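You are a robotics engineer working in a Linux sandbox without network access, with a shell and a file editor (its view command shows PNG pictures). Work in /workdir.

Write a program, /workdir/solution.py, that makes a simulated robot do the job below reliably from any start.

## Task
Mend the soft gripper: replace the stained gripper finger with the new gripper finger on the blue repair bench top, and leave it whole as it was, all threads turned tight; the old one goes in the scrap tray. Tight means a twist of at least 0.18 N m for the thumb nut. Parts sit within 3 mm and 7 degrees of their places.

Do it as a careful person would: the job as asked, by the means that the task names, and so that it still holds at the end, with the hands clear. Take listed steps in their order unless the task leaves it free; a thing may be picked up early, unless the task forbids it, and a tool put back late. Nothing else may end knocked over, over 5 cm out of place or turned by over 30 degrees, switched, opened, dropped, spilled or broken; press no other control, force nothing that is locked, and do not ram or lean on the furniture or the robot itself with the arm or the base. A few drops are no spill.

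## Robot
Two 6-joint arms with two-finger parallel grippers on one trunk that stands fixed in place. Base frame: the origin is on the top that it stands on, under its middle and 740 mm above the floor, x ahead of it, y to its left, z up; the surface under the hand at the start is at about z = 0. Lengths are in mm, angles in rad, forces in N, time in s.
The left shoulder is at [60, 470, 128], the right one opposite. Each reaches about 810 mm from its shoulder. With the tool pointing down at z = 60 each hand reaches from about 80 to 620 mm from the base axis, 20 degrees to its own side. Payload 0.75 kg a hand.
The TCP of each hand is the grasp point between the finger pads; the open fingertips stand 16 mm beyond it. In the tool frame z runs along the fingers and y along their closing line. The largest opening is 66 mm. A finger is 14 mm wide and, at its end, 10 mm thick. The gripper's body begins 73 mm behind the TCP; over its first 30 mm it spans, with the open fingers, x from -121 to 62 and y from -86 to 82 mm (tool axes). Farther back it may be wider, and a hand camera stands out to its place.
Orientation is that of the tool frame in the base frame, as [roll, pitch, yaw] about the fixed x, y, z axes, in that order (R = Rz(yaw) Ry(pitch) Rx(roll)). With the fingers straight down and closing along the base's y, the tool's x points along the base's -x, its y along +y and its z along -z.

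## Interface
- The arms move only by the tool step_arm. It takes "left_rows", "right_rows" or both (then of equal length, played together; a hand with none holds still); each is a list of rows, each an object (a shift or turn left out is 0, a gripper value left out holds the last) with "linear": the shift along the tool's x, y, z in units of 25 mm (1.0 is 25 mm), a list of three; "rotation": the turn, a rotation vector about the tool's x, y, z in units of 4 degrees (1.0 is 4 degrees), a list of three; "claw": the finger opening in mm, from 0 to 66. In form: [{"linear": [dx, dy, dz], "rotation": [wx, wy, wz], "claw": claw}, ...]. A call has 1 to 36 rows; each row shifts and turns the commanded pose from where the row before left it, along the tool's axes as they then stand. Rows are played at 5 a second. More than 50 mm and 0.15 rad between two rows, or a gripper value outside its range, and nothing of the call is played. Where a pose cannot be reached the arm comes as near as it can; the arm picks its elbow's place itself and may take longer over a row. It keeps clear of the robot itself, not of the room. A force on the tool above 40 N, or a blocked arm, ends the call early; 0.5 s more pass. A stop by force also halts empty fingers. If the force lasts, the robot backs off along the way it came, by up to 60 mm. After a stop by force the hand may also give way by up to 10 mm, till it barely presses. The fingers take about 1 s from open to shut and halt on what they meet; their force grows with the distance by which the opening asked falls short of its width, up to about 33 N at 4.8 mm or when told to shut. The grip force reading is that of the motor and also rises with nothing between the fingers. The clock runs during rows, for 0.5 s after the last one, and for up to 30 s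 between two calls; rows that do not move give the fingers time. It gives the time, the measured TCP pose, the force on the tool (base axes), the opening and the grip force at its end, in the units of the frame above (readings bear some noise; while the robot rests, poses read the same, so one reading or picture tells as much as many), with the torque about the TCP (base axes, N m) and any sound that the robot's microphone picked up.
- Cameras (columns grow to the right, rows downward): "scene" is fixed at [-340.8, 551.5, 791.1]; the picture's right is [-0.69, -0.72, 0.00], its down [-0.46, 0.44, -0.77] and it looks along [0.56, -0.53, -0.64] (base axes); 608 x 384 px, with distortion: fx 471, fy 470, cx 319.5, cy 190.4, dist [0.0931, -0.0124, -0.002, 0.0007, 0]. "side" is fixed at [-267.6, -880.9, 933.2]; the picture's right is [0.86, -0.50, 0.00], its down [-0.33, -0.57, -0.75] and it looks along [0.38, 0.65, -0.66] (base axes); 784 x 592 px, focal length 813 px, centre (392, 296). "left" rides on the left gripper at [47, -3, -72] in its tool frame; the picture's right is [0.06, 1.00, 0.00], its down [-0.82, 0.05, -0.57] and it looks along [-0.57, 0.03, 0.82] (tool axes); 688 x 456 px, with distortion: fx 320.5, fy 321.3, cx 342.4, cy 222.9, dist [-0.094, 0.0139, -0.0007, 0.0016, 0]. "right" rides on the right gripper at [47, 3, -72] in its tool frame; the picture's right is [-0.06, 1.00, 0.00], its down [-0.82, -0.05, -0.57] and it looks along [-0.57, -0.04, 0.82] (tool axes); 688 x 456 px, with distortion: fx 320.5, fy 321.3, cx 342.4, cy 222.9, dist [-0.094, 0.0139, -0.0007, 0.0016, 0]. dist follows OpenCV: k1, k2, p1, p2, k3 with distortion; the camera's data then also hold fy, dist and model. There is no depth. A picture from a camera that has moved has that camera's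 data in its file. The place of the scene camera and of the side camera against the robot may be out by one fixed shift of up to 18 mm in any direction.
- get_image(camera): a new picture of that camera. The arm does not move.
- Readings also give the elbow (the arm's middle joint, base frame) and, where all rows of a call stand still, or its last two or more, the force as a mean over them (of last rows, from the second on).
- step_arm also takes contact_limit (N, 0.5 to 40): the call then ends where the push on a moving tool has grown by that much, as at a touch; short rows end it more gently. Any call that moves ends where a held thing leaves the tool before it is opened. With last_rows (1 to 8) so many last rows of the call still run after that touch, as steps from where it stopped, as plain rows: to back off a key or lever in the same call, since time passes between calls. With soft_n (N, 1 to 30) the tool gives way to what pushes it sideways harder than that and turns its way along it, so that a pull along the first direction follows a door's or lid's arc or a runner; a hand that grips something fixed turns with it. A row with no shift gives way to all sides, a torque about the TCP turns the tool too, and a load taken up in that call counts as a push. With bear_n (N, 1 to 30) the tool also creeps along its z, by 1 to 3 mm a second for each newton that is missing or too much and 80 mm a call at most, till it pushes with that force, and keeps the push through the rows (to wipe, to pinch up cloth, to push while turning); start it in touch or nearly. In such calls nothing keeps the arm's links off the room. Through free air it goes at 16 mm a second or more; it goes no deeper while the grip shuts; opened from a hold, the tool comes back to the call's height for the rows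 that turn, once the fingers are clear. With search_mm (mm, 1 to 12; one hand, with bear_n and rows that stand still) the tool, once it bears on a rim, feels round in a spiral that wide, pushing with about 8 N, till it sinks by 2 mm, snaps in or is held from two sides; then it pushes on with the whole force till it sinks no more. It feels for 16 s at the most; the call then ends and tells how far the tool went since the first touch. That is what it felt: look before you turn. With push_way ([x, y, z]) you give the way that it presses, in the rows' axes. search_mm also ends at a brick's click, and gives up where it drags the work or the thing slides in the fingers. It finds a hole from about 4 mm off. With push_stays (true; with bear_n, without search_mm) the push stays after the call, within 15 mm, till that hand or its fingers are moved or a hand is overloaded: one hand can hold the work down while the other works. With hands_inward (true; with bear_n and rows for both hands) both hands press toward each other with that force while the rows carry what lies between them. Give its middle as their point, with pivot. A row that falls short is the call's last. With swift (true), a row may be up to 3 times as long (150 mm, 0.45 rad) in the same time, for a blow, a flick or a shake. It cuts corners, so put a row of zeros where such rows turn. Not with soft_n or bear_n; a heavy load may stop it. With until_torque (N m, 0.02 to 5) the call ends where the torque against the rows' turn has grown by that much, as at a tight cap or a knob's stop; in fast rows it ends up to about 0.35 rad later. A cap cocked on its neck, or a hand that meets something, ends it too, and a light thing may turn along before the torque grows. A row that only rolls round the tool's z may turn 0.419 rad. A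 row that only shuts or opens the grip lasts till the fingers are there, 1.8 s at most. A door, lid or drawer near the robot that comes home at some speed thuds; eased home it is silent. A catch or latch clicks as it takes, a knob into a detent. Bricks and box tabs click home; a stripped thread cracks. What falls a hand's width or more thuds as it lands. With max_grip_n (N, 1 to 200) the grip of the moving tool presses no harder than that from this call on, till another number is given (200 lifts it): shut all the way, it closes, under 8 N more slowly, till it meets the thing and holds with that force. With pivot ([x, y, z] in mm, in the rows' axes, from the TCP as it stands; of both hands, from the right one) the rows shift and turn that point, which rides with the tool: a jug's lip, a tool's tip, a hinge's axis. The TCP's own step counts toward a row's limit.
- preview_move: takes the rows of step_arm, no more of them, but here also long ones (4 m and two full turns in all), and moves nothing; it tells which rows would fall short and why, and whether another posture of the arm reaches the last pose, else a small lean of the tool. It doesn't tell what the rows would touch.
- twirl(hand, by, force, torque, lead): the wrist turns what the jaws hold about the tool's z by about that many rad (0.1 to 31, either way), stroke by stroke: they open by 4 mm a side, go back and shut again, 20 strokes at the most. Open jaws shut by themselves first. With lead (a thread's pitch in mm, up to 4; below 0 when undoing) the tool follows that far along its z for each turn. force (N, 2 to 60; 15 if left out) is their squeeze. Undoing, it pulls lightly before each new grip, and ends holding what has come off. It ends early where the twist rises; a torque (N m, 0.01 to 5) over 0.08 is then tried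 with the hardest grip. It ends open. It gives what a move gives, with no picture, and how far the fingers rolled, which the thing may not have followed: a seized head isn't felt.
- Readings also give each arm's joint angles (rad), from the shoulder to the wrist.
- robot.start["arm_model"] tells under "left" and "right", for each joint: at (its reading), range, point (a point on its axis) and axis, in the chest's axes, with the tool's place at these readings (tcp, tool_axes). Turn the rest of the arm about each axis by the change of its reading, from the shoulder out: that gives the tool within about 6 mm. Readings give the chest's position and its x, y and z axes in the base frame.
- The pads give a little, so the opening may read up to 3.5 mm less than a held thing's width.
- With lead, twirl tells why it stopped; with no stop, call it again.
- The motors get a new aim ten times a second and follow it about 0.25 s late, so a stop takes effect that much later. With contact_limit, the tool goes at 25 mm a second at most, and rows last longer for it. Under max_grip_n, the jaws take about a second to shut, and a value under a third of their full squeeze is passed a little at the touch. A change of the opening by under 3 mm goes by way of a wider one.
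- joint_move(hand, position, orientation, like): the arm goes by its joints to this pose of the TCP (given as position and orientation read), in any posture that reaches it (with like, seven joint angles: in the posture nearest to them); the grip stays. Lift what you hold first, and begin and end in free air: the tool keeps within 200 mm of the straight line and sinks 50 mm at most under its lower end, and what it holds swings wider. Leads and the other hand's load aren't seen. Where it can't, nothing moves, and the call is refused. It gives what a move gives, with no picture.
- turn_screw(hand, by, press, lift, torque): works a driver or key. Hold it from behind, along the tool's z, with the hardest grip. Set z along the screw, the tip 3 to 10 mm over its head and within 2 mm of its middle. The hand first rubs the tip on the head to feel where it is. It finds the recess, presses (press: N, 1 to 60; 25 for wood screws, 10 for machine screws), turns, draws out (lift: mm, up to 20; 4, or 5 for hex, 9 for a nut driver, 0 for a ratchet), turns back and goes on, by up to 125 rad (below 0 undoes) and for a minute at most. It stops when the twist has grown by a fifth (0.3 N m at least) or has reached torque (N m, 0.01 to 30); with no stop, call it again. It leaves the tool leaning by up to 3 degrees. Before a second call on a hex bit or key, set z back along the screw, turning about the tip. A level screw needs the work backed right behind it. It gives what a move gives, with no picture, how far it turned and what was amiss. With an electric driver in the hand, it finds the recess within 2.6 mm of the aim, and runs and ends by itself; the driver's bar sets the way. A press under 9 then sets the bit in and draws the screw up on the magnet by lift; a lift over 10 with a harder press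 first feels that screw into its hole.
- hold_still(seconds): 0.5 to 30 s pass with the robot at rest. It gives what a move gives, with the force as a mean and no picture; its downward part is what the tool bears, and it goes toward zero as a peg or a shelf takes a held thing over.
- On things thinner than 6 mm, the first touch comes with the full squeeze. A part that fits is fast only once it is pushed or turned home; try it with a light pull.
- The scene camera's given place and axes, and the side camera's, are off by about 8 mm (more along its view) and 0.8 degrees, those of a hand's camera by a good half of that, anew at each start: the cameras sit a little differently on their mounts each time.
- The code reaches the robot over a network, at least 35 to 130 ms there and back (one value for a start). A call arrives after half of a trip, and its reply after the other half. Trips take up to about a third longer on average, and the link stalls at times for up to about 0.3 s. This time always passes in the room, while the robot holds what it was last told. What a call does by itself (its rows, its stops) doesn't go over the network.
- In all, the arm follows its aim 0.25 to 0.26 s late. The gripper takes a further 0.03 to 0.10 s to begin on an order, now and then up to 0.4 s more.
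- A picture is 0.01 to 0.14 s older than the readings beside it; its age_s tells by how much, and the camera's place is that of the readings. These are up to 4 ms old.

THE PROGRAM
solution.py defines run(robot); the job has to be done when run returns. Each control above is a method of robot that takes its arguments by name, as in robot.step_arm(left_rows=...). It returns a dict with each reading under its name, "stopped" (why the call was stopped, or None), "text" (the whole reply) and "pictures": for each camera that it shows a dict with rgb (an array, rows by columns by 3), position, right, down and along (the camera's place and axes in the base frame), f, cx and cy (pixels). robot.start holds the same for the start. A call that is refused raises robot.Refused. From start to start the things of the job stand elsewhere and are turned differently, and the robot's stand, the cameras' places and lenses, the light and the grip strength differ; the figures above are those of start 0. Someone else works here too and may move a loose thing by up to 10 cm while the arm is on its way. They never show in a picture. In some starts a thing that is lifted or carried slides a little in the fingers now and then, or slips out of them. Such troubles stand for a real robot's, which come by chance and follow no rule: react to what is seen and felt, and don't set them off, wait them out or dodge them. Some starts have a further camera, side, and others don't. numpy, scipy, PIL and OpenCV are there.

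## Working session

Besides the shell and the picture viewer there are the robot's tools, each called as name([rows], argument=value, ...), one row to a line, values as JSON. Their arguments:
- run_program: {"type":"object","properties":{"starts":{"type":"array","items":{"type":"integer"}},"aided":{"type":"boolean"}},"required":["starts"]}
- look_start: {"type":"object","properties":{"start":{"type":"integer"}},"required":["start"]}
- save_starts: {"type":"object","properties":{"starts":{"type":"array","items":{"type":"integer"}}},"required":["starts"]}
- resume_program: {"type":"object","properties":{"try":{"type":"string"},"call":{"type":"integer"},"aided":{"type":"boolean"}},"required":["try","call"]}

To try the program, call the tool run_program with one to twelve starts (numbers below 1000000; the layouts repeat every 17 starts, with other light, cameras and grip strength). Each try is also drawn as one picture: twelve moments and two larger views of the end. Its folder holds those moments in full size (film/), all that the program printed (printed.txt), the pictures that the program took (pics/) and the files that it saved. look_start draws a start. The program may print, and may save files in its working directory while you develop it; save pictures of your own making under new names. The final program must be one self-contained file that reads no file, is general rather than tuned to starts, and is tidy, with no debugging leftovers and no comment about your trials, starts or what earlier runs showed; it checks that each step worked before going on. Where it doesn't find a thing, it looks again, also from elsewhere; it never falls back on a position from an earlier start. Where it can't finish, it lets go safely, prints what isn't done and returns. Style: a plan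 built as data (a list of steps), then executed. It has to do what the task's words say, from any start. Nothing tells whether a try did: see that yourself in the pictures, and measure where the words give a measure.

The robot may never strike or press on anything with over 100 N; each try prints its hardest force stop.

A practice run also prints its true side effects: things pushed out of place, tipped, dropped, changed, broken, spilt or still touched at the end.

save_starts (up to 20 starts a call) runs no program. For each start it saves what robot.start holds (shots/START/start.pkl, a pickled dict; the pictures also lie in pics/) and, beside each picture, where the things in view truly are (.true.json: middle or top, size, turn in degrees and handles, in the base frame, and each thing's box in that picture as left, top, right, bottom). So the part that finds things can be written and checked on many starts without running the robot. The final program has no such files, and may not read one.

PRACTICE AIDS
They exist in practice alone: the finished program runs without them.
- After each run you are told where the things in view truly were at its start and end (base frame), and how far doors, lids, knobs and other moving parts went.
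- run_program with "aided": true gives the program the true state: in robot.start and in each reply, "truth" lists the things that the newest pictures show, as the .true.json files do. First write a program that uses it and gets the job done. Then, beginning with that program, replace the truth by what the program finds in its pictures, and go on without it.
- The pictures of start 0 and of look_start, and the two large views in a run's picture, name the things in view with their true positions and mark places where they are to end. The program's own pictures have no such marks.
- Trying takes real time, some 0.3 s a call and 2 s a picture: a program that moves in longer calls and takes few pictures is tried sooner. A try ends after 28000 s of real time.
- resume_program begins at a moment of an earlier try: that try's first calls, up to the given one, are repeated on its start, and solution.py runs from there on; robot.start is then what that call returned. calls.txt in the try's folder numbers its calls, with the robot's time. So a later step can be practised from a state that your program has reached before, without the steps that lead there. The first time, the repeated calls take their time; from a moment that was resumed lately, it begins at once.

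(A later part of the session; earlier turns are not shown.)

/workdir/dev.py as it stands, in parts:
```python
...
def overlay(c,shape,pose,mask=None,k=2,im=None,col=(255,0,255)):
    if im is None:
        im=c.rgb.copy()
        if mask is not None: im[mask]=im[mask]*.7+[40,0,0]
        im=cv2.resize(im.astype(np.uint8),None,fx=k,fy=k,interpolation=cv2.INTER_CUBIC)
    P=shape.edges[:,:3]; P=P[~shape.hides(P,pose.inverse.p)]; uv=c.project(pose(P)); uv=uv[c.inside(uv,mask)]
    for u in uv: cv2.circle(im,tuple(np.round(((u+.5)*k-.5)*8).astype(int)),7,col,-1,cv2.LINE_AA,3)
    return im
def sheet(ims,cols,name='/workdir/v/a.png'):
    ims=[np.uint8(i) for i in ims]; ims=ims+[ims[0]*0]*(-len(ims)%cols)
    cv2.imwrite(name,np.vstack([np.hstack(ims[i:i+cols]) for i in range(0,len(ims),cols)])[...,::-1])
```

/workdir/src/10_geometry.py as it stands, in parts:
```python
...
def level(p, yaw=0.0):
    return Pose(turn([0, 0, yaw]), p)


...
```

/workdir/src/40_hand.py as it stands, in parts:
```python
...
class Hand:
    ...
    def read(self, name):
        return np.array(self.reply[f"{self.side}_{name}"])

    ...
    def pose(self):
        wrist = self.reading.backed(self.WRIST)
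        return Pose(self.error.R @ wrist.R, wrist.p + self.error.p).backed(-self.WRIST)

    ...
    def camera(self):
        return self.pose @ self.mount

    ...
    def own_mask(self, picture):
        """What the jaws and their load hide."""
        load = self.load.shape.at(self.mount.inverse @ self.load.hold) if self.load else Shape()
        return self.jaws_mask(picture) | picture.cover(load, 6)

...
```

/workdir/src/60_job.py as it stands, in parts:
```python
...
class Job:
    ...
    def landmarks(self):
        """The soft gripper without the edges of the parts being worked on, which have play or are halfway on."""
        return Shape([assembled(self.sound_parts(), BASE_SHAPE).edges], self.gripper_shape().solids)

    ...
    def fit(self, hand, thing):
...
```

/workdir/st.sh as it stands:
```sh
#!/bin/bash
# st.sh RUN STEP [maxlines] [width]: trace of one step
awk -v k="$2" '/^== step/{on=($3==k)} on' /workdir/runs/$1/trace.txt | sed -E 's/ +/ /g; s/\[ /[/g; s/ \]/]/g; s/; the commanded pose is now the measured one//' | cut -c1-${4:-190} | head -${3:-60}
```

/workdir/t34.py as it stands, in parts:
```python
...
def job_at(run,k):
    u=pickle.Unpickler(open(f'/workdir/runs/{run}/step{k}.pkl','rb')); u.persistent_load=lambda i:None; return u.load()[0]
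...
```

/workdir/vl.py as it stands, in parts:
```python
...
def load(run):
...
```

```bash
cd /workdir && cat src/30_vision* && cat t37.py && grep -h "sight" runs/029_start124/trace.txt | cut -c1-70
```

```text
# ------------------------------------------------------------------------------------------------ vision

@dataclass
class Match:
    """A fitted shape: its pose in the camera's frame and the share of its visible edges that the picture bears out."""
    pose: Pose
    share: float
    count: int

    def good(self, share, count):
        return self.share >= share and self.count >= count

    @property
    def evidence(self):
        """How much more of the shape is borne out than chance would give."""
        return (self.share - 0.4) * np.sqrt(self.count)


class Picture:
    BINS = 8
    COLOURS = dict(green=(-9, -0.25, -9, -0.35), brass=(0.05, 0.65, -9, -0.8), brown=(0.12, 0.5, -1.0, -0.4),
                   red=(0.7, 9, -9, 9), blue=(-9, -0.15, 0.28, 9),
                   white=(-0.02, 0.25, -0.35, -0.06))  # bounds of log(red / green) and of log(blue / green)

    def __init__(self, data):
        self.rgb = np.asarray(data["rgb"], np.float32)
        self.size = np.array(self.rgb.shape[1::-1])
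        axes = np.array([data["right"], data["down"], data["along"]], float).T
        self.pose = Pose(Rotation.from_matrix(axes).as_matrix(), data["position"])
        self.focal = np.array([data["f"], data.get("fy", data["f"])])
        self.centre = np.array([data["cx"], data["cy"]]) - 0.5
        self.dist = np.array(data.get("dist", np.zeros(5)), float)
        self.tones = 16 * np.sqrt(self.rgb)
        self.edge_maps = {}

    def project(self, points):
        """Pixels of points in the camera's frame."""
        x, y = np.moveaxis(np.clip(points[..., :2] / np.maximum(points[..., 2:], 1), -2, 2), -1, 0)
        k1, k2, p1, p2, k3 = self.dist
        r = x * x + y * y
        gain = 1 + r * (k1 + r * (k2 + r * k3))
        bent = np.stack([x * gain + 2 * p1 * x * y + p2 * (r + 2 * x * x),
                         y * gain + p1 * (r + 2 * y * y) + 2 * p2 * x * y], -1)
        return bent * self.focal + self.centre

    def cast(self, pixels, camera, height):
        """Where the rays through these pixels meet a level plane, the camera standing at the given pose."""
        matrix = np.array([[self.focal[0], 0, self.centre[0]], [0, self.focal[1], self.centre[1]], [0, 0, 1]])
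        flat = cv2.undistortPoints(np.array(pixels, float).reshape(-1, 1, 2), matrix, self.dist).reshape(-1, 2)
        rays = np.c_[flat, np.ones(len(flat))] @ camera.R.T
        return camera.p + rays * ((height - camera.p[2]) / np.minimum(rays[:, 2:], -1e-3))

    def cover(self, shape, margin=3):
        """The mask of what the solids of a shape, given in the camera's frame, cover."""
        mask = np.zeros(self.rgb.shape[:2], np.uint8)
        for corners in shape.solids:
            pairs = ConvexHull(corners).simplices[:, [0, 1, 1, 2, 2, 0]].reshape(-1, 2)
            steps = np.linspace(0, 1, 8)[:, None, None]
            points = (corners[pairs[:, 0]] * steps + corners[pairs[:, 1]] * (1 - steps)).reshape(-1, 3)
            cv2.fillConvexPoly(mask, cv2.convexHull(np.round(self.project(points)).astype(np.int32)), 1)
        return cv2.dilate(mask, np.ones((2 * margin + 1,) * 2, np.uint8)) > 0

    def inside(self, pixels, mask=None):
        ok = ((pixels > 3) & (pixels < self.size - 4)).all(-1)
        if mask is not None:
            ok[ok] = ~mask[pixels[ok][:, 1].astype(int), pixels[ok][:, 0].astype(int)]
        return ok

    def coloured(self, colour):
        red, green, blue = np.log(cv2.GaussianBlur(self.rgb, (0, 0), 1.2) + 6).transpose(2, 0, 1)
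        a, b, c, d = self.COLOURS[colour]
        return (a < red - green) & (red - green < b) & (c < blue - green) & (blue - green < d)

    def patches(self, colour, mask):
        """The patches of a colour outside the mask: the outline of each, and whether white lies around it."""
        found = cv2.morphologyEx(np.uint8(self.coloured(colour) & ~mask), cv2.MORPH_OPEN, np.ones((2, 2)))
        found = cv2.morphologyEx(found, cv2.MORPH_CLOSE, np.ones((5, 5)))
        white = self.coloured("white") & (self.rgb[..., 1] > 60)
        for outline in cv2.findContours(found, cv2.RETR_EXTERNAL, cv2.CHAIN_APPROX_NONE)[0]:
            if cv2.contourArea(outline) > 60:
                rim = cv2.drawContours(np.zeros_like(found), [outline], 0, 1, 25) > found
                yield outline[:, 0], white[rim].mean() > 0.35

    def outline_poses(self, pixels, camera, corners, attitudes, highest):
        """Compares an outline with what a convex solid would show in each attitude, lying about on the bench or up
        to that much higher. Gives the misfit in pixels and the pose for the attitude that fits best."""
        angles = np.arange(24) * np.pi / 12
        ways = np.array([np.cos(angles), np.sin(angles)])
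        centre = (pixels.min(0) + pixels.max(0)) / 2
        turned = corners @ attitudes.transpose(0, 2, 1)
        heights = -turned[..., 2].min(1)
        middles = self.cast(np.tile(centre, (len(heights), 1)), camera, heights[:, None])
        seen = ((pixels - centre) @ ways).max(0) + 0.5
        shown = ((self.project(camera.inverse(turned + middles[:, None])) - centre) @ ways).max(1)
        unshifted = np.eye(24) - ways.T @ ways / 12
        sizes = (shown @ unshifted @ seen) / ((shown @ unshifted) ** 2).sum(1)
        sizes = np.clip(sizes, 1 / (1 + 8 / camera.p[2]), 1 / (1 - min((highest + 8) / camera.p[2], 0.7)))
        gaps = seen - sizes[:, None] * shown
        misfits = (gaps @ unshifted).std(1)
        k = misfits.argmin()
        height = camera.p[2] - (camera.p[2] - heights[k]) / sizes[k]
        return misfits[k], Pose(attitudes[k], self.cast(centre + ways @ gaps[k] / 12, camera, height)[0])

    def edge_map(self, blur):
        """For each direction, how near each pixel is to an edge that runs that way."""
        if not self.edge_maps:
            smooth = cv2.GaussianBlur(self.tones, (0, 0), 0.8)
            dx, dy = cv2.Sobel(smooth, -1, 1, 0) / 8, cv2.Sobel(smooth, -1, 0, 1) / 8
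            strongest = (dx * dx + dy * dy).argmax(2)[..., None]
            dx, dy = (np.take_along_axis(d, strongest, 2)[..., 0] for d in (dx, dy))
            on_edge = cv2.Canny((dx * 16).astype(np.int16), (dy * 16).astype(np.int16), 40, 70, L2gradient=True) > 0
            angle = np.arctan2(dy, dx)
            self.edge_maps[0] = np.array([
                cv2.distanceTransform(np.uint8(~(on_edge & (abs(np.cos(angle - k * np.pi / self.BINS)) > 0.94))),
                                      cv2.DIST_L2, 3) for k in range(self.BINS)])
        if blur not in self.edge_maps:
            nearness = np.exp(-0.5 * (self.edge_maps[0] / blur) ** 2)
            self.edge_maps[blur] = nearness - 0.5 * np.array([cv2.blur(m, (61, 61)) for m in nearness])
        return self.edge_maps[blur]

    def edge_offsets(self, pixels, normals, reach):
        """How far along each normal the most likely edge lies; not a number where there is none."""
        steps = np.arange(-reach - 1, reach + 1.01, 0.5)
        profile = 0
        for aside in (-1, 0, 1):
            spots = pixels[:, None] + steps[:, None] * normals[:, None] + aside * normals[:, None, ::-1] * [-1, 1]
            profile = profile + cv2.remap(self.tones, spots.astype(np.float32), None, cv2.INTER_CUBIC,
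                                          borderMode=cv2.BORDER_REPLICATE) / 3
        change = norm(profile[:, 2:] - profile[:, :-2])
        before, here, after, steps = change[:, :-2], change[:, 1:-1], change[:, 2:], steps[2:-2]
        worth = np.where((here > before) & (here >= after) & (here > 4),
                         np.sqrt(here) * np.exp(-(steps / reach) ** 2), 0)
        offsets = steps + 0.25 * (before - after) / np.minimum(before - 2 * here + after, -1e-6)
        return np.where(worth.max(1) > 0, offsets[np.arange(len(pixels)), worth.argmax(1)], np.nan)

    def fit(self, shape, guess, frame, spread, mask=None):
        """Finds a shape near a guessed pose. It may be off by turns (degrees) about and shifts along the axes of
        the frame, with the given standard deviations. Poses are in the camera's frame."""
        spread = np.array(spread, float)
        local = shape.at(frame.inverse @ guess)

        def placed(errors, points):
            errors = np.atleast_2d(errors) * spread
            R = frame.R @ turn(errors[:, :3])
            return points @ R.transpose(0, 2, 1) + frame(errors[:, 3:])[:, None]

        def pose_at(error):
            return frame @ Pose(turn(error[:3] * spread[:3]), error[3:] * spread[3:])

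        def visible(error):
            pose = pose_at(error)
            edges = local.edges[~local.hides(local.edges[:, :3], pose.inverse.p)]
            pixels = self.project(pose(edges[:, :3]))
            along = self.project(pose(edges[:, :3] + 0.1 * edges[:, 3:])) - pixels
            normals = along[:, ::-1] * [1, -1] / (norm(along)[:, None] + 1e-9)
            ok = self.inside(pixels, mask)
            return edges[ok, :3], normals[ok]

        def sensitivity(error, points):
            pixels = self.project(placed(np.vstack([error, error + 1e-3 * np.eye(6)]), points))
            return pixels[0], np.moveaxis(pixels[1:] - pixels[0], 0, -1) / 1e-3

        def search(points, normals):
            """An annealed random search; gives a few differing starts for the exact fit."""
            pixels, slopes = sensitivity(np.zeros(6), points)
            bins = np.round(np.arctan2(normals[:, 1], normals[:, 0]) * self.BINS / np.pi).astype(int) % self.BINS
            strength, ways = np.linalg.eigh(np.einsum("nij,nik->jk", slopes, slopes) / len(points))
            swarm = RANDOM.normal(size=(4000, 6)) * 1.2
            for blur in (6, 6, 4, 4, 3, 3, 2, 2, 1.5, 1.5):
                spots = np.clip(np.round(pixels + np.einsum("nij,sj->sni", slopes, swarm, optimize=True)),
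                                0, self.size - 1).astype(np.int32)
                score = self.edge_map(blur)[bins, spots[..., 1], spots[..., 0]].mean(1) - 0.002 * (swarm ** 2).sum(1)
                best = swarm[np.argsort(-score)[:60]]
                stride = np.minimum(0.5, 0.6 * blur / np.sqrt(np.maximum(strength, 1e-9)))
                jumps = RANDOM.normal(size=(1200, 6)) * RANDOM.uniform(0.3, 1.5, (1200, 1))
                swarm = np.vstack([best, np.repeat(best, 20, 0) + (jumps * stride) @ ways.T])
            return best[[0, 10, 30]]

        def refine(error):
            share, points = 0.0, []
            for reach in (4, 3, 3, 2.5, 2.5):
                points, normals = visible(error)
                if len(points) < 8:
                    return 0.0, 0, error
                pixels, slopes = sensitivity(error, points)
                offsets = np.nan_to_num(self.edge_offsets(pixels, normals, reach), nan=99)
                slopes, step = np.einsum("nij,ni->nj", slopes, normals), np.zeros(6)
                for _ in range(5):
                    weighted = slopes.T / (1 + ((offsets - slopes @ step) / (reach / 4)) ** 2) ** 2
                    step = np.linalg.solve(weighted @ slopes + np.eye(6), weighted @ offsets - error)
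                error = error + step
                share = np.exp(-0.5 * ((offsets - slopes @ step) / 0.7) ** 2).mean()
            return share, len(points), error

        points, normals = visible(np.zeros(6))
        if len(points) < 8:
            return Match(guess, 0.0, 0)
        some = RANDOM.permutation(len(points))[:200]
        fits = [refine(start) for start in (np.zeros(6), *search(points[some], normals[some]))]
        share, count, error = max(fits, key=lambda fit: fit[0] - 0.002 * fit[2] @ fit[2])
        return Match(pose_at(error) @ frame.inverse @ guess, share, count)

exec(open('t36.py').read().split("if __name__=='__main__':\n  ims")[0])
import os
runs=[r.split('/')[-2] for r in sorted(glob.glob('/workdir/runs/0[12][9123]*/log.pkl')) if r.split('/')[-2][:3]>='019']
def ref(job,omit):
    s=BASE_SHAPE
    for i,(t,seat) in enumerate(job.fitted_parts()):
        p=t.shape.at(seat)
        if i<len(job.stack) and job.stack[i] in omit: p=Shape(solids=p.solids)
        s=s+p
    return s
for run in runs:
    L,P=load(run+'/')
    for k in ((5,14,15) if run[:3]>'019' else (5,12,13)):
        if not os.path.exists(f'runs/{run}/step{k}.pkl'): continue
        job=job_at(run,k); h=job.hands['right']; tag=first_sight(run,k); e0=h.error
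        if job.stack[-1:]!=['nut'] or not tag: continue
        c=[c for c in P if c.tag==tag][0]; h.reply=c.read; eye=h.camera.inverse; mask=h.own_mask(c); at=eye@level(h.pose.p); out=[]; p0=None
        nut=things_for(-1)['nut']
        for omit in ((),('nut',),('nut','collar'),('nut','collar','new')):
            s=ref(job,omit); o=''
            for spread in ([0.7]*3+[2.5]*3,[3,3,4,14,14,9]):
                m=c.fit(s,eye@job.base,at,spread,mask); h.correct(job.base@m.pose.inverse@h.mount.inverse)
                tip=h.pose([0,0,42])
                if p0 is None: p0=tip
                o+=f' {m.share:.2f}({norm(tip-p0):.1f})'
            out.append(o+f'/{m.count}')
        print(run[4:],k,*out,sep=' |')
    6 11s sight True 0.86/410 [-2.9 -4.2  1.1] [-36.4  18.2  -1.2]
    9 17s sight True 0.30/344 0.85/361 [-0.6  0.4  0.2] [-25.2  10.5  
    17 31s sight True 0.90/70 [-2.5 -4.3  3.5] [-32.3  16.   -2.7]
    69 139s sight True 0.81/337 [-2.5 -4.3  3.6] [-32.3  16.1  -1.6]
    89 169s sight True 0.75/273 [-2.3 -4.1  3.9] [-31.8  15.7  -1.5]
    131 226s sight True 0.81/216 [-0.8  0.5  0.3] [-25.8  11.1  -0.1]
    139 239s sight True 0.74/308 [-0.6  0.5  0.4] [-25.9   9.9  -0.2]
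    158 266s sight True 0.77/293 [-2.4 -4.   3.8] [-31.5  15.9  -1.5]
    168 295s sight True 0.80/302 [-2.3 -4.1  3.6] [-31.6  15.7  -1.8]
    193 338s sight True 0.80/150 [-1.9 -4.7  3.6] [-34.7  13.9  -2. ]
    216 382s sight True 0.78/173 [-2.3 -4.2  3.5] [-31.   15.5  -1.2]
    257 476s sight True 0.77/274 [-2.4 -4.8  3.2] [-34.7  15.3  -1.2]
    287 512s sight True 0.83/330 [-0.5  0.4  0.3] [-24.4   9.4  -0.2]
```

```bash
cd /workdir && cat src/40_hand* src/20_models*
```

```text
# ------------------------------------------------------------------------------------------------ hands

class Trouble(Exception):
    """A step did not work out."""


class OutOfReach(Trouble):
    """This hand cannot get at a thing; the other one may."""


class Hand:
    """One arm with its jaws and its camera. Poses are true ones: the readings, less the error seen in pictures."""
    OPEN = 66.0
    WRIST = 200.0  # how far the wrist lies behind the TCP
    TWIST = 160.0  # how far the wrist is rolled either way, in degrees
    SAFE_HEIGHT = 130.0  # from here on, the hand and its load pass over everything on the bench
    PITCHES = (-52, 32)  # how far the hand can lean about its closing line before its body meets the bench
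    ROLLS = (52, 75)  # how far it leans sideways to stand up a finger that lies on its side, or on its back
    PLAY = np.array([1.5, 9.0, 5.0, 1.5, 2.5, 1.5]) / 1000  # a low guess at half of each joint's dead band, in rad

    def __init__(self, robot, side):
        self.robot, self.side = robot, side
        self.model = robot.start["arm_model"][side]
        self.chest = Pose(np.array(robot.start["chest axes"]).T, robot.start["chest position"])
        self.shoulder = self.chest(self.model["point"][0])
        self.reply = robot.start
        self.command = self.reading
        self.rest_lag = np.zeros(6)
        self.error = Pose()  # by how much the wrist is truly turned and shifted against its reading
        self.nominal_mount = self.reading.inverse @ Picture(robot.start["pictures"][side]).pose
        self.mount = self.nominal_mount
        self.load = None
        self.came_from = self.pose

    def read(self, name):
        return np.array(self.reply[f"{self.side}_{name}"])

    @property
    def reading(self):
        return Pose(Rotation.from_euler("xyz", self.read("orientation")).as_matrix(), self.read("position"))

    @property
    def pose(self):
        wrist = self.reading.backed(self.WRIST)
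        return Pose(self.error.R @ wrist.R, wrist.p + self.error.p).backed(-self.WRIST)

    @property
    def camera(self):
        return self.pose @ self.mount

    @property
    def opening(self):
        return float(self.read("width"))

    @property
    def side_lean(self):
        """How far the closing line is from level, in degrees."""
        return abs(90 - slope(self.pose.R[:, 1]))

    def correct(self, true_pose):
        true, read = true_pose.backed(self.WRIST), self.reading.backed(self.WRIST)
        self.error = Pose(true.R @ read.R.T, true.p - read.p)

    def as_read(self, pose):
        wrist = pose.backed(self.WRIST)
        return Pose(self.error.R.T @ wrist.R, wrist.p - self.error.p).backed(-self.WRIST)

    def jacobian(self):
        link, axes, points = self.chest, [], []
        for angle, at, point, axis in zip(self.read("joint angles"), *(self.model[k] for k in ("at", "point", "axis"))):
            if any(axis):
                axes.append(link.R @ axis)
                points.append(link(point))
                link = link @ Pose().turned_about(point, np.array(axis) * np.degrees(angle - at))
        return np.vstack([np.cross(axes, self.reading.p - np.array(points)).T, np.transpose(axes)])

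    def joint_steps(self, pose):
        """The small joint turns that lead from the reading to this pose."""
        gap = np.r_[pose.p - self.reading.p, np.radians(turn_of(pose.R @ self.reading.R.T))]
        return np.linalg.solve(self.jacobian(), gap)

    def led(self, pose, lag):
        """The command that lies ahead of a pose by this lag in the joints."""
        gap = self.jacobian() @ lag
        return Pose(turn(np.degrees(gap[3:])) @ pose.R, pose.p + gap[:3])

    def bearing(self, point):
        return heading(point - self.shoulder)

    def twist(self, pose):
        """How far the wrist is rolled at this pose."""
        return wrapped(pose.yaw - 180 - self.bearing(pose.p))

    def twisted(self, point, twist):
        """The downward pose at a point with the wrist rolled so far."""
        return downward(point, self.bearing(np.array(point)) + twist)

    def way(self, start, goal, stride=40.0, stride_degrees=7.5):
        """Poses that ease over from a start to a goal, rolling the way that the wrist allows."""
        roll = self.twist(goal) - self.twist(start) + self.bearing(goal.p) - self.bearing(start.p)
        lean = turn_of(turn([0, 0, -roll]) @ goal.R @ start.R.T)
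        count = max(norm(goal.p - start.p) / stride, (abs(roll) + norm(lean)) / stride_degrees)
        t = np.linspace(0, 1, 1 + (int(np.ceil(count * 1.5)) if count > 1 else 1))
        return [Pose(turn([0, 0, roll * s]) @ turn(lean * s) @ start.R, start.p + s * (goal.p - start.p))
                for s in t * t * (3 - 2 * t)]

    @staticmethod
    def rows(poses):
        steps = [before.inverse @ pose for before, pose in zip(poses, poses[1:])]
        return [{"linear": (step.p / 25).tolist(), "rotation": (turn_of(step.R) / 4).tolist()} for step in steps]

    def reaches(self, goal):
        """Asks whether the arm could come down to this pose along the tool's axis, and go straight up again."""
        poses, hover = [self.command], goal.backed(65)
        for station in (hover.at_height(self.SAFE_HEIGHT + 10), hover, goal.raised(-6),
                        goal.at_height(self.SAFE_HEIGHT + 10)):
            poses += self.way(poses[-1], self.as_read(station), 120, 40)[1:]
        return "fall short" not in self.robot.preview_move(**{self.side + "_rows": self.rows(poses)})["text"]

    def play(self, rows, **options):
        """Plays rows; tells whether they ran to their end."""
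        for first in range(0, len(rows), 36):
            self.came_from = self.pose
            self.reply = self.robot.step_arm(**{self.side + "_rows": rows[first:first + 36]}, **options)
            if self.reply["stopped"] or "out of reach" in self.reply["text"]:
                self.settle()
                return False
        return True

    def settle(self):
        """Sets the command to where the hand has got to, so that the arm neither pushes nor pulls."""
        for self.command in (self.led(self.reading, self.rest_lag), self.reading):
            with suppress(self.robot.Refused):
                self.reply = self.robot.joint_move(
                    hand=self.side, position=self.command.p.tolist(), like=self.read("joint angles").tolist(),
                    orientation=Rotation.from_matrix(self.command.R).as_euler("xyz").tolist())
                return

    def shift(self, goal, stride=40.0, **options):
        """One move that allows for the joints' friction, and learns from how they followed."""
        before, goal = self.reading, self.as_read(goal)
        steps = self.joint_steps(goal)
        command = self.led(goal, self.rest_lag + self.PLAY * np.clip(steps / 0.002, -1, 1))
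        rows = self.rows(self.way(self.command, command, stride)) + [{}]
        self.command = command
        if not self.play(rows, **options):
            return False
        moved, lag = -self.joint_steps(before), self.joint_steps(command)
        self.rest_lag = np.where(abs(moved) > 0.003, lag - np.sign(moved) * self.PLAY,
                                 np.clip(self.rest_lag, lag - self.PLAY, lag + self.PLAY))
        stuck = (abs(steps) > 0.002) & (abs(moved) < np.minimum(0.003, 0.3 * abs(steps)))
        self.rest_lag += stuck * np.sign(steps) * self.PLAY / 2
        return True

    def is_at(self, goal, sideways, upward, degrees=2.0):
        gap, twist = goal.p - self.pose.p, norm(turn_of(goal.R @ self.pose.R.T))
        return norm(gap[:2]) <= sideways and abs(gap[2]) <= upward and twist <= degrees

    def go(self, goal, sideways=15.0, upward=15.0, stride=40.0, degrees=2.0):
        """Moves through free air, and corrects what the soft joints leave over."""
        for _ in range(4):
            if self.is_at(goal, sideways, upward, degrees):
                return
            arrived = self.shift(goal, stride, contact_limit=22) if stride <= 8 else self.shift(goal, stride)
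            if not arrived or self.read("force")[2] > 12:
                raise Trouble(f"the {self.side} hand was stopped on its way")
            stride = min(stride, 8)
        if not self.is_at(goal, sideways + 10, upward + 10, degrees + 3):
            raise Trouble(f"the {self.side} hand does not get to {np.round(goal.p)}")

    def rise(self, height=SAFE_HEIGHT, slack=15.0):
        if self.pose.p[2] < height - slack:
            self.go(self.pose.at_height(height), upward=slack, stride=20, degrees=4)

    @property
    def straight(self):
        return self.twisted(self.pose.p, self.twist(self.pose))

    def stand_straight(self, height=SAFE_HEIGHT):
        """Rises, and ends any lean, which may keep the arm from rising."""
        with suppress(Trouble):
            self.rise(height, 7)
        self.go(self.straight, degrees=6)
        self.rise(height, 7)

    def travel(self, goal):
        """Goes up, across and down again."""
        if not self.is_at(goal, 15, np.inf, 4):
            self.rise()
            self.go(goal.at_height(max(goal.p[2], self.SAFE_HEIGHT)), degrees=4)
        self.go(goal, stride=25, degrees=4)

    def lower(self, goal, beyond=0.0):
        """Goes straight down to the goal, aiming a little beyond it if told; tells whether a touch stopped it."""
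        lag = self.rest_lag
        for _ in range(3):
            touched = not self.shift(goal.raised(-beyond), 6, contact_limit=12)
            if touched or self.pose.p[2] < goal.p[2] + 1.5:
                break
        if beyond and self.rest_lag is not lag:
            self.rest_lag = lag
            self.settle()
        return touched

    def bear(self, force, rows, **options):
        """Plays rows while pushing straight down with that force, or pulling up if it is below zero."""
        way = self.reading.R.T @ [0, 0, -np.sign(force)]
        if self.play(rows, bear_n=abs(force), push_way=way.tolist(), **options):
            self.settle()

    def roll(self, degrees, lead=0.0, stride=22.0, **options):
        """Rolls the wrist, clockwise seen from above, following a thread of that lead."""
        count, sink = int(abs(degrees) // stride) + 1, lead * degrees / 360
        self.command = self.command @ Pose(turn([0, 0, degrees]), [0, 0, sink])
        row = {"rotation": [0, 0, degrees / count / 4], "linear": [0, 0, sink / count / 25]}
        return self.play([row] * count + [{}], **options)

    def torque(self):
        """The twist that the wrist exerts, clockwise seen from above, as a mean of several readings."""
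        readings = [self.read("torque")[2]]
        for _ in range(3):
            self.play([{}])
            readings.append(self.read("torque")[2])
        return np.mean(readings)

    def set_jaws(self, opening, grip=200):
        self.play([{"claw": min(opening, self.OPEN)}, {}], max_grip_n=grip)

    def grips(self, thing):
        return 10 < self.opening < thing.width + 3 and self.read("grip_force") > 4

    def look(self):
        return Picture(self.robot.get_image(camera=self.side)["pictures"][self.side])

    def jaws_mask(self, picture, margin=3):
        return picture.cover(jaws_shape(self.opening).at(self.mount.inverse), margin)

    def own_mask(self, picture):
        """What the jaws and their load hide."""
        load = self.load.shape.at(self.mount.inverse @ self.load.hold) if self.load else Shape()
        return self.jaws_mask(picture) | picture.cover(load, 6)

    def calibrate(self, picture):
        """Finds how the camera sits on the hand, from the open jaws in its picture."""
        jaws, nominal = Shape([jaws_shape(self.OPEN).edges]), self.nominal_mount.inverse
        for shift in [(0, 0, 0), *product((-9, 9), repeat=3)]:
            guess = nominal.moved(shift)
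            match = picture.fit(jaws, guess, Pose(guess.R), [0.35] * 3 + [4] * 3)
            if match.good(0.68, 100):
                self.mount = match.pose.inverse
                return True
        return False

# ------------------------------------------------------------------------------------------------ shapes

def line(a, b, spacing=4.0):
    """Samples of a straight edge, as rows of point and tangent."""
    a, b = np.array(a, float), np.array(b, float)
    count = max(2, round(norm(b - a) / spacing))
    points = a + np.outer((np.arange(count) + 0.5) / count, b - a)
    return np.hstack([points, np.tile((b - a) / norm(b - a), (count, 1))])


def path(corners, z, spacing=4.0):
    return np.vstack([line((*a, z), (*b, z), spacing) for a, b in zip(corners, corners[1:])])


def ring(x, y, z, radius, count=12):
    a = np.arange(count) * 2 * np.pi / count
    return np.c_[x + radius * np.cos(a), y + radius * np.sin(a), z + 0 * a, -np.sin(a), np.cos(a), 0 * a]


def prism(outline, low, high):
    """The corners of an upright convex solid."""
    return np.array([(x, y, z) for z in (low, high) for x, y in outline], float)


def box(x0, x1, y0, y1, low, high):
    return prism([(x0, y0), (x1, y0), (x1, y1), (x0, y1)], low, high)


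def drum(x, y, radius, low, high):
    return prism(ring(x, y, 0, radius, 16)[:, :2], low, high)


class Shape:
    """Edges to look for, and the convex solids that may hide them."""

    def __init__(self, edges=(), solids=()):
        self.edges = np.vstack([np.zeros((0, 6)), *edges])
        self.solids = list(solids)

    def __add__(self, other):
        return Shape([self.edges, other.edges], self.solids + other.solids)

    def at(self, pose):
        return Shape([np.hstack([pose(self.edges[:, :3]), self.edges[:, 3:] @ pose.R.T])],
                     [pose(corners) for corners in self.solids])

    @property
    def corners(self):
        return np.vstack(self.solids)

    @cached_property
    def faces(self):
        return [ConvexHull(corners).equations for corners in self.solids]

    @cached_property
    def footprints(self):
        return [ConvexHull(corners[:, :2]).equations for corners in self.solids]

    def clearance(self, points):
        """Roughly, how near these points come to the solids."""
        return min((np.atleast_2d(points) @ f[:, :3].T + f[:, 3]).max(1).min() for f in self.faces)

    def lift_over(self, points, near):
        """How far these points have to be raised to be above the bench, and above the solids that near to them."""
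        tops = np.zeros(len(points))
        for corners, sides in zip(self.solids, self.footprints):
            over = (points[:, :2] @ sides[:, :2].T + sides[:, 2]).max(1) < near
            tops[over] = np.maximum(tops[over], corners[:, 2].max())
        return (tops - points[:, 2]).max()

    def hides(self, points, eye):
        hidden = np.zeros(len(points), bool)
        for faces in self.faces:
            inside = -(points @ faces[:, :3].T + faces[:, 3] + 0.5)
            rate = (eye - points) @ faces[:, :3].T + 1e-9
            enters = np.where(rate < 0, inside / rate, 0).max(1)
            hidden |= np.maximum(enters, 0) < np.where(rate > 0, inside / rate, 1).min(1)
        return hidden


def assembled(parts, shape=Shape()):
    """A shape with those of some things added, each thing given with its pose."""
    return sum((thing.shape.at(pose) for thing, pose in parts), shape)


def jaws_shape(opening):
    """The outline of the robot's own jaws, in the tool frame."""
    corners = dict(tip=(8.4, 0.4, 16.8), heel=(-1.7, 0.0, 15.9), back=(17.5, 22.1, -30.5), root=(-24.3, 6.3, -48.3),
                   a=(6.1, 3.6, -21.5), b=(10.2, 6.1, -43.5), c=(16.8, 7.2, -50.5), d=(16.9, 8.3, -55.5),
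                   e=(2.9, 8.0, -55.7))
    edges = [("tip", "back", 2), ("tip", "heel", 1.2), ("heel", "root", 2), ("a", "b", 2), ("b", "c", 1),
             ("d", "e", 1.5)]
    blade = [corners[k] for k in ("tip", "heel", "back", "root")] + [(-27, 6, -56), (-27, 25, -56), (22, 4, -34)]
    knuckle = [(x, y, z) for x, z in ((21, -32), (27, -42), (27, -56), (-27, -56)) for y in (6, 28)]
    shape = Shape()
    for side in (-1, 1):
        def placed(points):
            return (np.array(points) + [0, opening / 2, 0]) * [1, side, 1]
        shape += Shape([line(placed(corners[a]), placed(corners[b]), spacing) for a, b, spacing in edges],
                       [placed(blade), placed(knuckle)])
    return shape


def hand_hull(opening):
    """Points on the room that the jaws and the front of the gripper's body take up, in the tool frame."""
    heights = np.arange(16, -56, -4)
    widths = np.interp(heights, (-48, -30, 16), (27, 18, 7))
    depths = np.interp(heights, (-45, -30, 0, 16), (28, 22, 12, 10))
    jaws = [(a * width, side * (opening / 2 + b * depth), z) for z, width, depth in zip(heights, widths, depths)
            for a in (-1, 0, 1) for b in (0, 0.3, 0.65, 1) for side in (-1, 1)]
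    return np.array(jaws + list(product(np.linspace(-121, 62, 10), np.linspace(-86, 86, 9), [-73])))


def finger_shape():
    """A gripper finger: the origin lies under its stud hole, the tip along -x, the gripping face toward +y."""
    outline = [(-115, 16), (28, 16), (28, -16), (-14, -16), (-115, 10), (-115, 16)]
    edges = [line((x, y, 0), (x, y, 20)) for x, y in ((28, 16), (28, -16))]
    for z in (0, 20):
        edges += [path(outline, z, 3), ring(0, 0, z, 3.5, 16), ring(19, 0, z, 2.8, 12),
                  line((-15, -12, z), (-15, 12, z), 3)]
    return Shape(edges, [prism(outline[:-1], 0, 20)])


def tray_shape():
    edges, solids = [], [box(-90, 90, -60, 60, 0, 4)]
    for side in (-1, 1):
        edges += [line((-80, 64 * side, 29), (80, 64 * side, 29)), line((94 * side, -50, 29), (94 * side, 50, 29))]
        solids += [box(-94, 94, 59 * side, 64 * side, 0, 29), box(89 * side, 94 * side, -64, 64, 0, 29)]
    return Shape(edges, solids)


def base_shape():
    """The soft gripper without its fingers: the origin lies on the bench between the studs, the housing along +x."""
    edges = [path([(-21.5, -104.5), (142.6, -104.5), (142.6, 104.5), (-21.5, 104.5), (-21.5, -104.5)], 7.7),
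             path([(41.9, -65.9), (31.2, -65.9), (31.2, 65.9), (41.9, 65.9)], 35.7)]
    solids = [box(-21.5, 142.6, -104.5, 104.5, 0, 7.7), box(42, 112, -78, 78, 8, 62), box(31.2, 42, -66, 66, 8, 35.7),
              box(112, 136, -20, 20, 14, 54)]
    for side in (-1, 1):
        edges += [ring(x, 94 * side, 10, 1.8) for x in (-11, 132)]
        edges += [path([(61, 80 * side), (61, 93.8 * side), (90, 93.8 * side), (90, 80 * side)], 38.6)]
        solids += [box(-22, 28, 21 * side, 55 * side, 8, 30), box(61, 90, 78 * side, 93.8 * side, 8, 38.6),
                   drum(0, STUD_OFFSET * side, 3, 30, STUD_TOP)]
    return Shape(edges, solids)


STUD_OFFSET, STUD_TOP, PITCH, PAD_END = 38.0, 72.0, 1.0, -31.0
MIRROR = Pose(np.diag([1, -1, 1]))
NUT_SHAPE = Shape([ring(0, 0, z, 12.7, 32) for z in (6, 16)] + [ring(0, 0, z, 7.6, 20) for z in (0, 6)]
                  + [ring(0, 0, z, 3.5, 16) for z in (0, 16)], [drum(0, 0, 12.6, 6, 16), drum(0, 0, 7.6, 0, 8)])
COLLAR_SHAPE = Shape([ring(0, 0, z, radius, count) for z in (0, 14) for radius, count in ((13.7, 32), (3.6, 16))],
                     [drum(0, 0, 13.6, 0, 14)])
PAD_SHAPE = Shape(solids=[box(-115, PAD_END, 16, 17, 1, 19)])  # the black pad on a finger's gripping face
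FINGER_SHAPE, TRAY_SHAPE, BASE_SHAPE = finger_shape(), tray_shape(), base_shape()
```

```bash
cd /workdir && cat t36.py | head -30; cat > t38.py <<'E'
exec(open('t36.py').read().split("if __name__=='__main__':\n  ims")[0])
ims=[]
for run in ('029_start129','029_start124'):
    L,P=load(run+'/'); job=job_at(run,5); h=job.hands['right']; c=[c for c in P if c.tag==17][0]; h.reply=c.read
    eye=h.camera.inverse; mask=h.own_mask(c); at=eye@level(h.pose.p)
    m=c.fit(job.landmarks(),eye@job.base,at,[.7]*3+[2.5]*3,mask)
    ims.append(overlay(c,job.landmarks(),m.pose,mask,k=1))
sheet(ims,2)
E
python t38.py; for d in runs/029_*; do grep -h "sight" $d/trace.txt | awk '{for(i=1;i<=NF;i++) if($i~/^0\.[0-9]+\/[0-9]+$/) l=$i; printf "%s ",l} END{print ""}'; done
```

```text
exec(open('t34.py').read().split("if __name__")[0])
import re
def first_sight(run,k):
    on=False
    for l in open(f'/workdir/runs/{run}/trace.txt'):
        if l.startswith('== step'): on=int(l.split()[2])==k
        elif on and ' sight ' in l: return int(l.split()[0])
def show(c,shape,pose,mask,k=2):
    im=cv2.resize(np.uint8(255*(c.rgb/255)**.7),None,fx=k,fy=k,interpolation=cv2.INTER_CUBIC)
    E=shape.edges[~shape.hides(shape.edges[:,:3],pose.inverse.p)]; uv=c.project(pose(E[:,:3])); al=c.project(pose(E[:,:3]+.1*E[:,3:]))-uv
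    n=al[:,::-1]*[1,-1]/(norm(al)[:,None]+1e-9); ok=c.inside(uv,mask); uv,n=uv[ok],n[ok]
    off=np.nan_to_num(c.edge_offsets(uv,n,2.5),nan=99)
    for u,o in zip(uv,off): cv2.circle(im,tuple(np.round(((u+.5)*k-.5)*8).astype(int)),12,(0,255,255) if abs(o)<.9 else (255,0,255),-1,cv2.LINE_AA,3)
    return im
if __name__=='__main__':
  ims=[]
  for run in ('023_start121','022_start106'):
    L,P=load(run+'/'); job=job_at(run,14); h=job.hands['right']; tag=first_sight(run,14)
    c=[c for c in P if c.tag==tag][0]; h.reply=c.read; eye=h.camera.inverse
    m=c.fit(job.gripper_shape(),eye@job.base,eye@level(h.pose.p),[0.7]*3+[2.5]*3,h.own_mask(c)); print(m.share)
    ims.append(show(c,job.gripper_shape(),m.pose,h.own_mask(c))[:700])
  sheet(ims,1)
0.86/410 0.85/361 0.90/70 0.81/337 0.75/273 0.81/216 0.74/308 0.77/293 0.80/302 0.80/150 0.78/173 0.77/274 0.83/330 
0.85/413 0.79/355 0.95/67 0.83/376 0.93/70 0.80/337 0.77/289 0.85/184 0.72/80 0.95/60 0.75/287 0.73/286 0.77/345 0.79/288 0.80/318 0.79/182 0.83/222 0.77/275 0.84/353 
0.78/398 0.79/340 0.90/69 0.79/368 0.89/69 0.80/372 0.91/68 0.79/381 0.91/68 0.81/379 0.89/70 0.76/336 0.72/290 0.72/295 0.84/152 0.72/267 0.78/311 0.78/317 0.72/289 0.74/314 0.76/193 0.76/222 0.74/300 0.79/335 
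0.84/398 0.77/361 0.95/71 0.79/325 0.77/288 0.70/313 0.66/298 0.71/359 0.77/286 0.77/308 0.73/160 0.82/198 0.78/267 0.77/357 
0.85/407 0.84/321 0.96/65 0.83/372 0.97/68 0.84/393 0.97/67 0.84/398 0.96/71 0.80/348 0.77/296 0.90/166 0.79/243 0.78/303 0.75/291 0.81/330 0.78/195 0.90/223 0.78/271 0.85/321 
0.83/406 0.86/352 0.93/67 0.82/402 0.92/67 0.81/390 0.91/67 0.83/399 0.93/67 0.82/391 0.91/65 0.83/393 0.91/68 0.82/387 0.92/67 0.81/386 0.93/67 
0.73/387 0.83/342 0.87/67 0.78/381 0.89/68 0.77/384 0.88/69 0.78/380 0.87/69 0.78/390 0.85/67 0.78/379 0.87/68 0.78/379 0.86/67 0.78/370 0.90/68 
0.87/401 0.70/335 0.95/69 0.84/403 0.96/67 0.84/403 0.96/67 0.85/402 0.96/67 0.84/401 0.96/67 0.84/401 0.96/67 0.84/403 0.96/67 0.85/401 0.96/67 
0.82/413 0.78/333 0.95/71 0.77/331 0.74/295 0.76/202 0.85/351 0.69/184 0.73/279 0.75/334 0.75/290 0.77/317 0.79/200 0.86/220 0.76/261 0.82/346 
0.86/418 0.82/338 0.95/72 0.82/338 0.78/301 0.75/246 0.77/315 0.78/302 0.82/324 0.83/220 0.87/240 0.78/260 0.85/314 
0.87/413 0.82/362 0.94/72 0.79/342 0.77/292 0.85/179 0.92/183 0.83/148 0.71/233 0.75/275 0.77/291 0.80/316 0.74/171 0.73/178 0.83/218 0.77/265 0.84/309 
0.73/401 0.83/347 0.90/69 0.79/387 0.88/73 0.74/342 0.71/302 0.80/163 0.78/329 0.68/297 0.73/318 0.74/203 0.79/227 0.70/276 0.86/302 
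```

View /workdir/v/a.png

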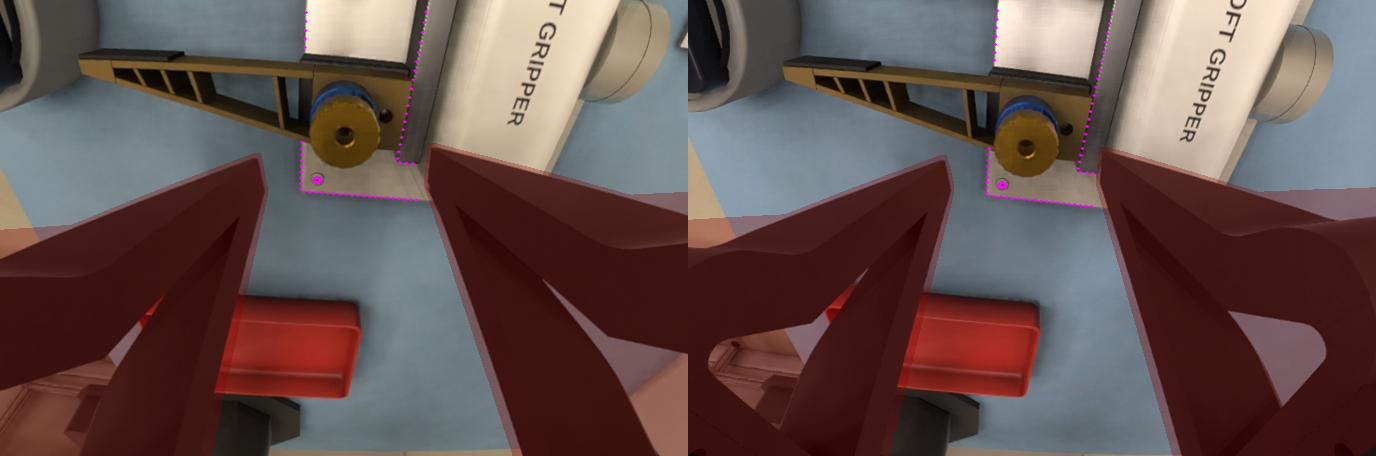

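```bash
cd /workdir && ./st.sh 029_start127 11 70 190; echo; ./st.sh 029_start125 11 80 170 | grep -n -B3 -A3 sight | head -60
```

```text
== step 11 call 115 t=211 fit the new finger
 116 215s shift r [250. -290. 220.] gap [4.6 3.4 2.5] [-0.1 -0.6 -0.1] F[-2.5 -2.5 -1.1] Tz0.00 w50.7/0
 117 217s shift l [50. 230. 220.] gap [2.3 -4.9 3.1] [-0.6 0.5 -0.3] F[0.1 2.1 -1.8] Tz-0.02 w66.1/0
 118 217s sight True 0.70/313 [2.3 0.8 -1.5] [-16.5 2.1 -1.6]
 118 217s locate new finger 0.89/215 0.90/215 0.60/215 0.44/202 0.51/216 0.38/212 0.53/208 0.47/216 [73.4 247.7 8.9] -179.3 tilt 1.5 
 119 220s shift l [13.4 247.7 220.] gap [0.7 3.3 -3.6] [0.5 -0. -0.1] F[0.1 -2.9 0.8] Tz-0.02 w66.1/0
 120 220s locate new finger 0.89/215 0.89/169 0.89/168 0.75/215 0.45/203 0.46/216 0.39/215 0.42/216 0.56/215 [70.9 245. 9.3] -179.2 tilt 3.4 
 121 220s grasp [23.2 245.7 16.3] yaw -179 lean 3 open 52 room 86.0
 122 222s jaws 51.99999999999872 [12.2 244.9 223.3] F[-0.5 -2.2 0.9] Tz0.03 w52.0/0
 124 231s shift l [21.5 248.5 130.] gap [-2.1 -1.6 5.5] [-1.2 0.1 0.6] F[-0.8 -2.8 0.4] Tz-0.02 w52.0/0
 125 233s shift l [21.5 248.5 71.2] gap [-0.2 -0.2 -4.1] [0.4 0.4 -0.2] F[0.2 -0.3 1.4] Tz0.04 w52.0/0
 126 233s locate new finger 0.86/124 0.22/142 0.24/217 0.37/217 0.45/119 0.24/215 0.24/166 0.22/164 0.22/160 [66. 244. 10.2] -179.9 tilt 3.6 
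 127 233s grasp [18.2 245.3 16.2] yaw -180 lean 4 open 52 room 86.0
 128 236s shift l [16.7 246.6 48.1] gap [-1. 2.3 0.8] [0.2 -0.1 -0.1] F[-0.7 -0.5 1.8] Tz0.02 w52.0/0
 129 238s shift l [17.4 246. 33.1] gap [-0.3 -0.1 -0.7] [-0.1 -0.2 0.2] F[-0.1 -1.1 1.1] Tz-0.03 w52.0/0
 130 239s lower l [18.2 245.3 16.2] gap [0.6 0.3 -0.4] [-0.2 -0.1 -0.1] F[-0.8 -1.7 6.2] Tz0.04 w52.0/0
 STOP 131 stopped in row 1 (left hand): the force on the tool passed its limit at 47 N (the readings are from after the stop)
 132 242s settle [15.8 254.9 15.4] F[0.8 -0.6 1.] Tz-0.08 w34.7/0
 132 242s jaws 0 [15.8 254.9 15.4] F[0.8 -0.6 1.] Tz-0.08 w34.7/0
 the jaws missed the new finger
 133 244s shift l [15.8 254.9 130.] gap [0.2 -0.1 3.3] [-0.8 -0.1 0.1] F[0.3 0.5 -2.2] Tz0.00 w34.7/0
 134 246s jaws 66.0 [14.7 254.8 127.9] F[0. -0.7 -1.7] Tz-0.02 w65.8/0
 136 255s shift l [6. 244. 220.] gap [0.2 1.6 0.8] [0.3 -0.2 0.2] F[0.7 -1.9 -1.6] Tz0.00 w65.8/0
 137 255s locate new finger 0.87/215 0.88/215 0.70/216 0.51/216 0.56/216 0.40/215 0.41/205 0.57/216 0.47/215 [72.3 253.5 6.6] 172.4 tilt 2.8 
 138 255s grasp [25. 260.5 13.7] yaw 172 lean 3 open 52 room 77.9
 139 257s jaws 51.999999999999744 [6.2 243. 220.2] F[0.4 0.6 -1.2] Tz-0.03 w51.8/0
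 141 267s shift l [22.9 258.8 130.] gap [-0. -1.1 -6.7] [1.2 -0.2 -0.2] F[-1.1 -1.4 1.2] Tz-0.03 w51.8/0
 142 268s shift l [22.9 258.8 68.6] gap [-1.2 -0.5 -2.] [0.7 0. 0.2] F[-0.5 0.4 1.2] Tz0.02 w51.8/0
 143 268s locate new finger 0.87/124 0.18/124 0.25/136 0.41/114 0.24/136 0.23/206 0.17/180 0.22/167 0.30/119 [68.2 252.3 10.7] 171.6 tilt 2.7 
 144 268s grasp [21.1 259.9 18.2] yaw 172 lean 3 open 52 room 81.8
 145 271s shift l [20.1 258.8 50.2] gap [-0.2 -0.6 0.3] [-0.3 0.2 -0.4] F[-0.9 -0.6 1.2] Tz0.01 w51.8/0
 146 273s shift l [20.6 259.4 35.2] gap [1.1 0.4 -0.7] [0. -0.1 0.2] F[-0.7 -1.4 1.9] Tz0.03 w51.8/0
 147 275s lower l [21.1 259.9 18.2] gap [-1.1 -0.6 0.5] [0. -0.1 0.2] F[-0.2 0. 2.5] Tz0.02 w51.8/0
 148 276s jaws 0 [23.2 260.5 17.4] F[0. 0.8 9.4] Tz0.06 w31.5/33
 149 278s shift l [23.2 260.5 39.3] gap [0. 0.9 -0.2] [0.2 0.1 -0.2] F[0.5 0.8 -3.9] Tz-0.03 w31.5/33
 150 278s locate new finger 0.86/89 [66.9 252.1 31.4] 171.0 tilt 1.5 hold [-3.2 -0.3 -1.4] [1.1 -0.6] 
 151 280s shift l [161.6 219.2 40.8] gap [4.1 -0.8 1.9] [-0.3 -0.3 0.3] F[-1.8 3. 0.5] Tz0.03 w31.5/32
 152 288s shift l [161.6 219.2 41.2] gap [-1.8 3.4 0.3] [0.2 -0.2 -0.1] F[1.4 -2.6 -0.7] Tz0.01 w31.5/33
 153 290s shift l [163.4 215.8 118.8] gap [0.2 0.5 -2.9] [0.4 0.1 -0.2] F[-0.2 0.2 -2.1] Tz0.01 w31.5/33
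 154 293s shift l [154.3 -38.5 118.8] gap [-1.4 2. 5.4] [-0.2 0.5 -0.] F[-1.3 6.4 -2.3] Tz-0.01 w31.1/33 load@stud[1.7 -1.9 94.8]
 155 293s sight True 0.66/298 [1.7 2.3 -1.5] [-14.9 1.3 -0.9]
 155 293s locate new finger 0.83/90 [108.4 -41.5 106.9] -1.5 tilt 2.0 hold [-4. -0.3 -1.1] [0.2 -1.] 
 156 295s shift l [153.6 -38.4 96.9] gap [-1. 0. 4.6] [-0.7 -0.3 0.2] F[3.2 -7.1 -1.5] Tz0.00 w31.1/33 load@stud[0.9 0.2 73.4]
 157 296s shift l [153.6 -38.4 96.9] gap [0.7 0.5 -3.] [0.2 0.1 0.2] F[1.6 -7.8 0.] Tz0.04 w31.1/33 load@stud[-0.6 -0.6 81.]
 158 300s lower l [153.6 -38.4 46.9] gap [-0.1 0.4 -6.5] [1.4 0.4 -0.1] F[-1. -4.2 2.4] Tz0.00 w31.1/33 load@stud[0.3 -0.9 34.5]
 159 301s lower l [153.6 -38.4 46.9] gap [-0.2 0. -2.1] [0.4 -0.1 0.4] F[-0.6 0.5 2.] Tz-0.12 w31.1/32 load@stud[0.1 -0.2 30.1]
 160 302s settle [153.8 -38.5 49.2] F[2.1 -6.9 1.5] Tz0.03 w31.1/33 load@stud[0.1 -0.3 30.3]
 161 304s jaws 51.1 [153.4 -37.6 48.5] F[1.8 -6.3 -0.5] Tz0.01 w50.7/0
 162 306s shift l [153.4 -37.6 130.] gap [-1.4 2.8 0.2] [-0. 0.2 -0.3] F[0.5 0.1 -2.9] Tz-0.01 w50.7/0
 163 306s sight True 0.71/359 [1.7 2.1 -1.6] [-15.3 2. -0.7]
 163 306s locate new finger 0.78/120 [110.3 -35.9 41.7] -1.9 tilt 0.6 

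1-== step 11 call 128 t=229 fit the new finger
2- 129 233s shift r [250. -290. 220.] gap [2.4 3.5 2.3] [-0.2 -0.5 0.] F[-1.1 -1.2 -1.4] Tz-0.01 w50.9/0
3- 130 235s shift l [50. 230. 220.] gap [-0.6 -4.2 2.7] [-0.4 0.8 -0.3] F[0.3 2.2 -2.4] Tz-0.02 w65.7/0
4: 131 235s sight True 0.85/184 [-1.6 5.2 -0.7] [6.3 12.1 -0.]
5- 131 235s locate new finger 0.83/201 0.83/201 0.66/201 0.60/216 0.44/214 0.56/202 0.56/202 0.50/198 [65.2 310.3 6.3] 167.6 tilt 1.4 
6- 132 238s shift l [5.2 310.3 220.] gap [1.1 -0.5 -2.7] [0.6 -0.3 -0.1] F[-0.1 -2.3 1.3] Tz-0.03 w65.7/0
7: 133 238s sight True 0.72/80 [-0.2 5.8 -1.1] [7.8 8.5 -2.3]
8- 133 238s locate new finger 0.95/215 0.95/215 0.95/215 0.57/216 0.61/215 0.52/216 0.40/215 0.40/205 0.57/216 [63.8 306.4 3.8] 168.2 tilt 0.4 
9- TEXT ["left hand would fall short: row 10, 11 (row 10: the arm would meet the robot's body; short by 59.0 mm and 0.0 rad; another posture of the arm reaches the last pos
10- 134 238s unreachable [17.5 317.1 13.3] 168 0
--
65- 177 288s jaws 52.00000000000753 [31.3 164.7 225.3] F[0.3 1.9 -2.4] Tz-0.04 w52.0/0
66- 178 296s shift l [50.1 150.4 130.] gap [-0.3 0.3 -0.9] [-0. 0.1 -1.] F[0.4 -0.9 1.7] Tz0.02 w52.0/0
67- 179 298s shift l [50.1 150.4 67.1] gap [0.2 -0.4 0.4] [-0. -0. 0.4] F[0.2 0. 0.7] Tz0.05 w52.0/0
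68: 180 298s sight False 0.84/63 0.97/68 0.95/60 [-0.2 5.8 -1.1] [7.8 8.5 -2.3]
69- 180 298s locate new finger 0.86/117 0.20/131 0.21/157 0.46/110 0.26/148 0.24/181 0.19/184 0.26/180 0.31/110 [93.9 163.2 4.5] -162.6 tilt 2.9 
70- 181 298s grasp [48.5 149.5 12.8] yaw -163 lean 3 open 52 room 30.9
71- 182 301s shift l [49.4 148.2 44.8] gap [0.9 -1.8 0.2] [-0. -0.1 0.5] F[-0.2 3.4 -0.8] Tz-0.05 w52.0/0
```

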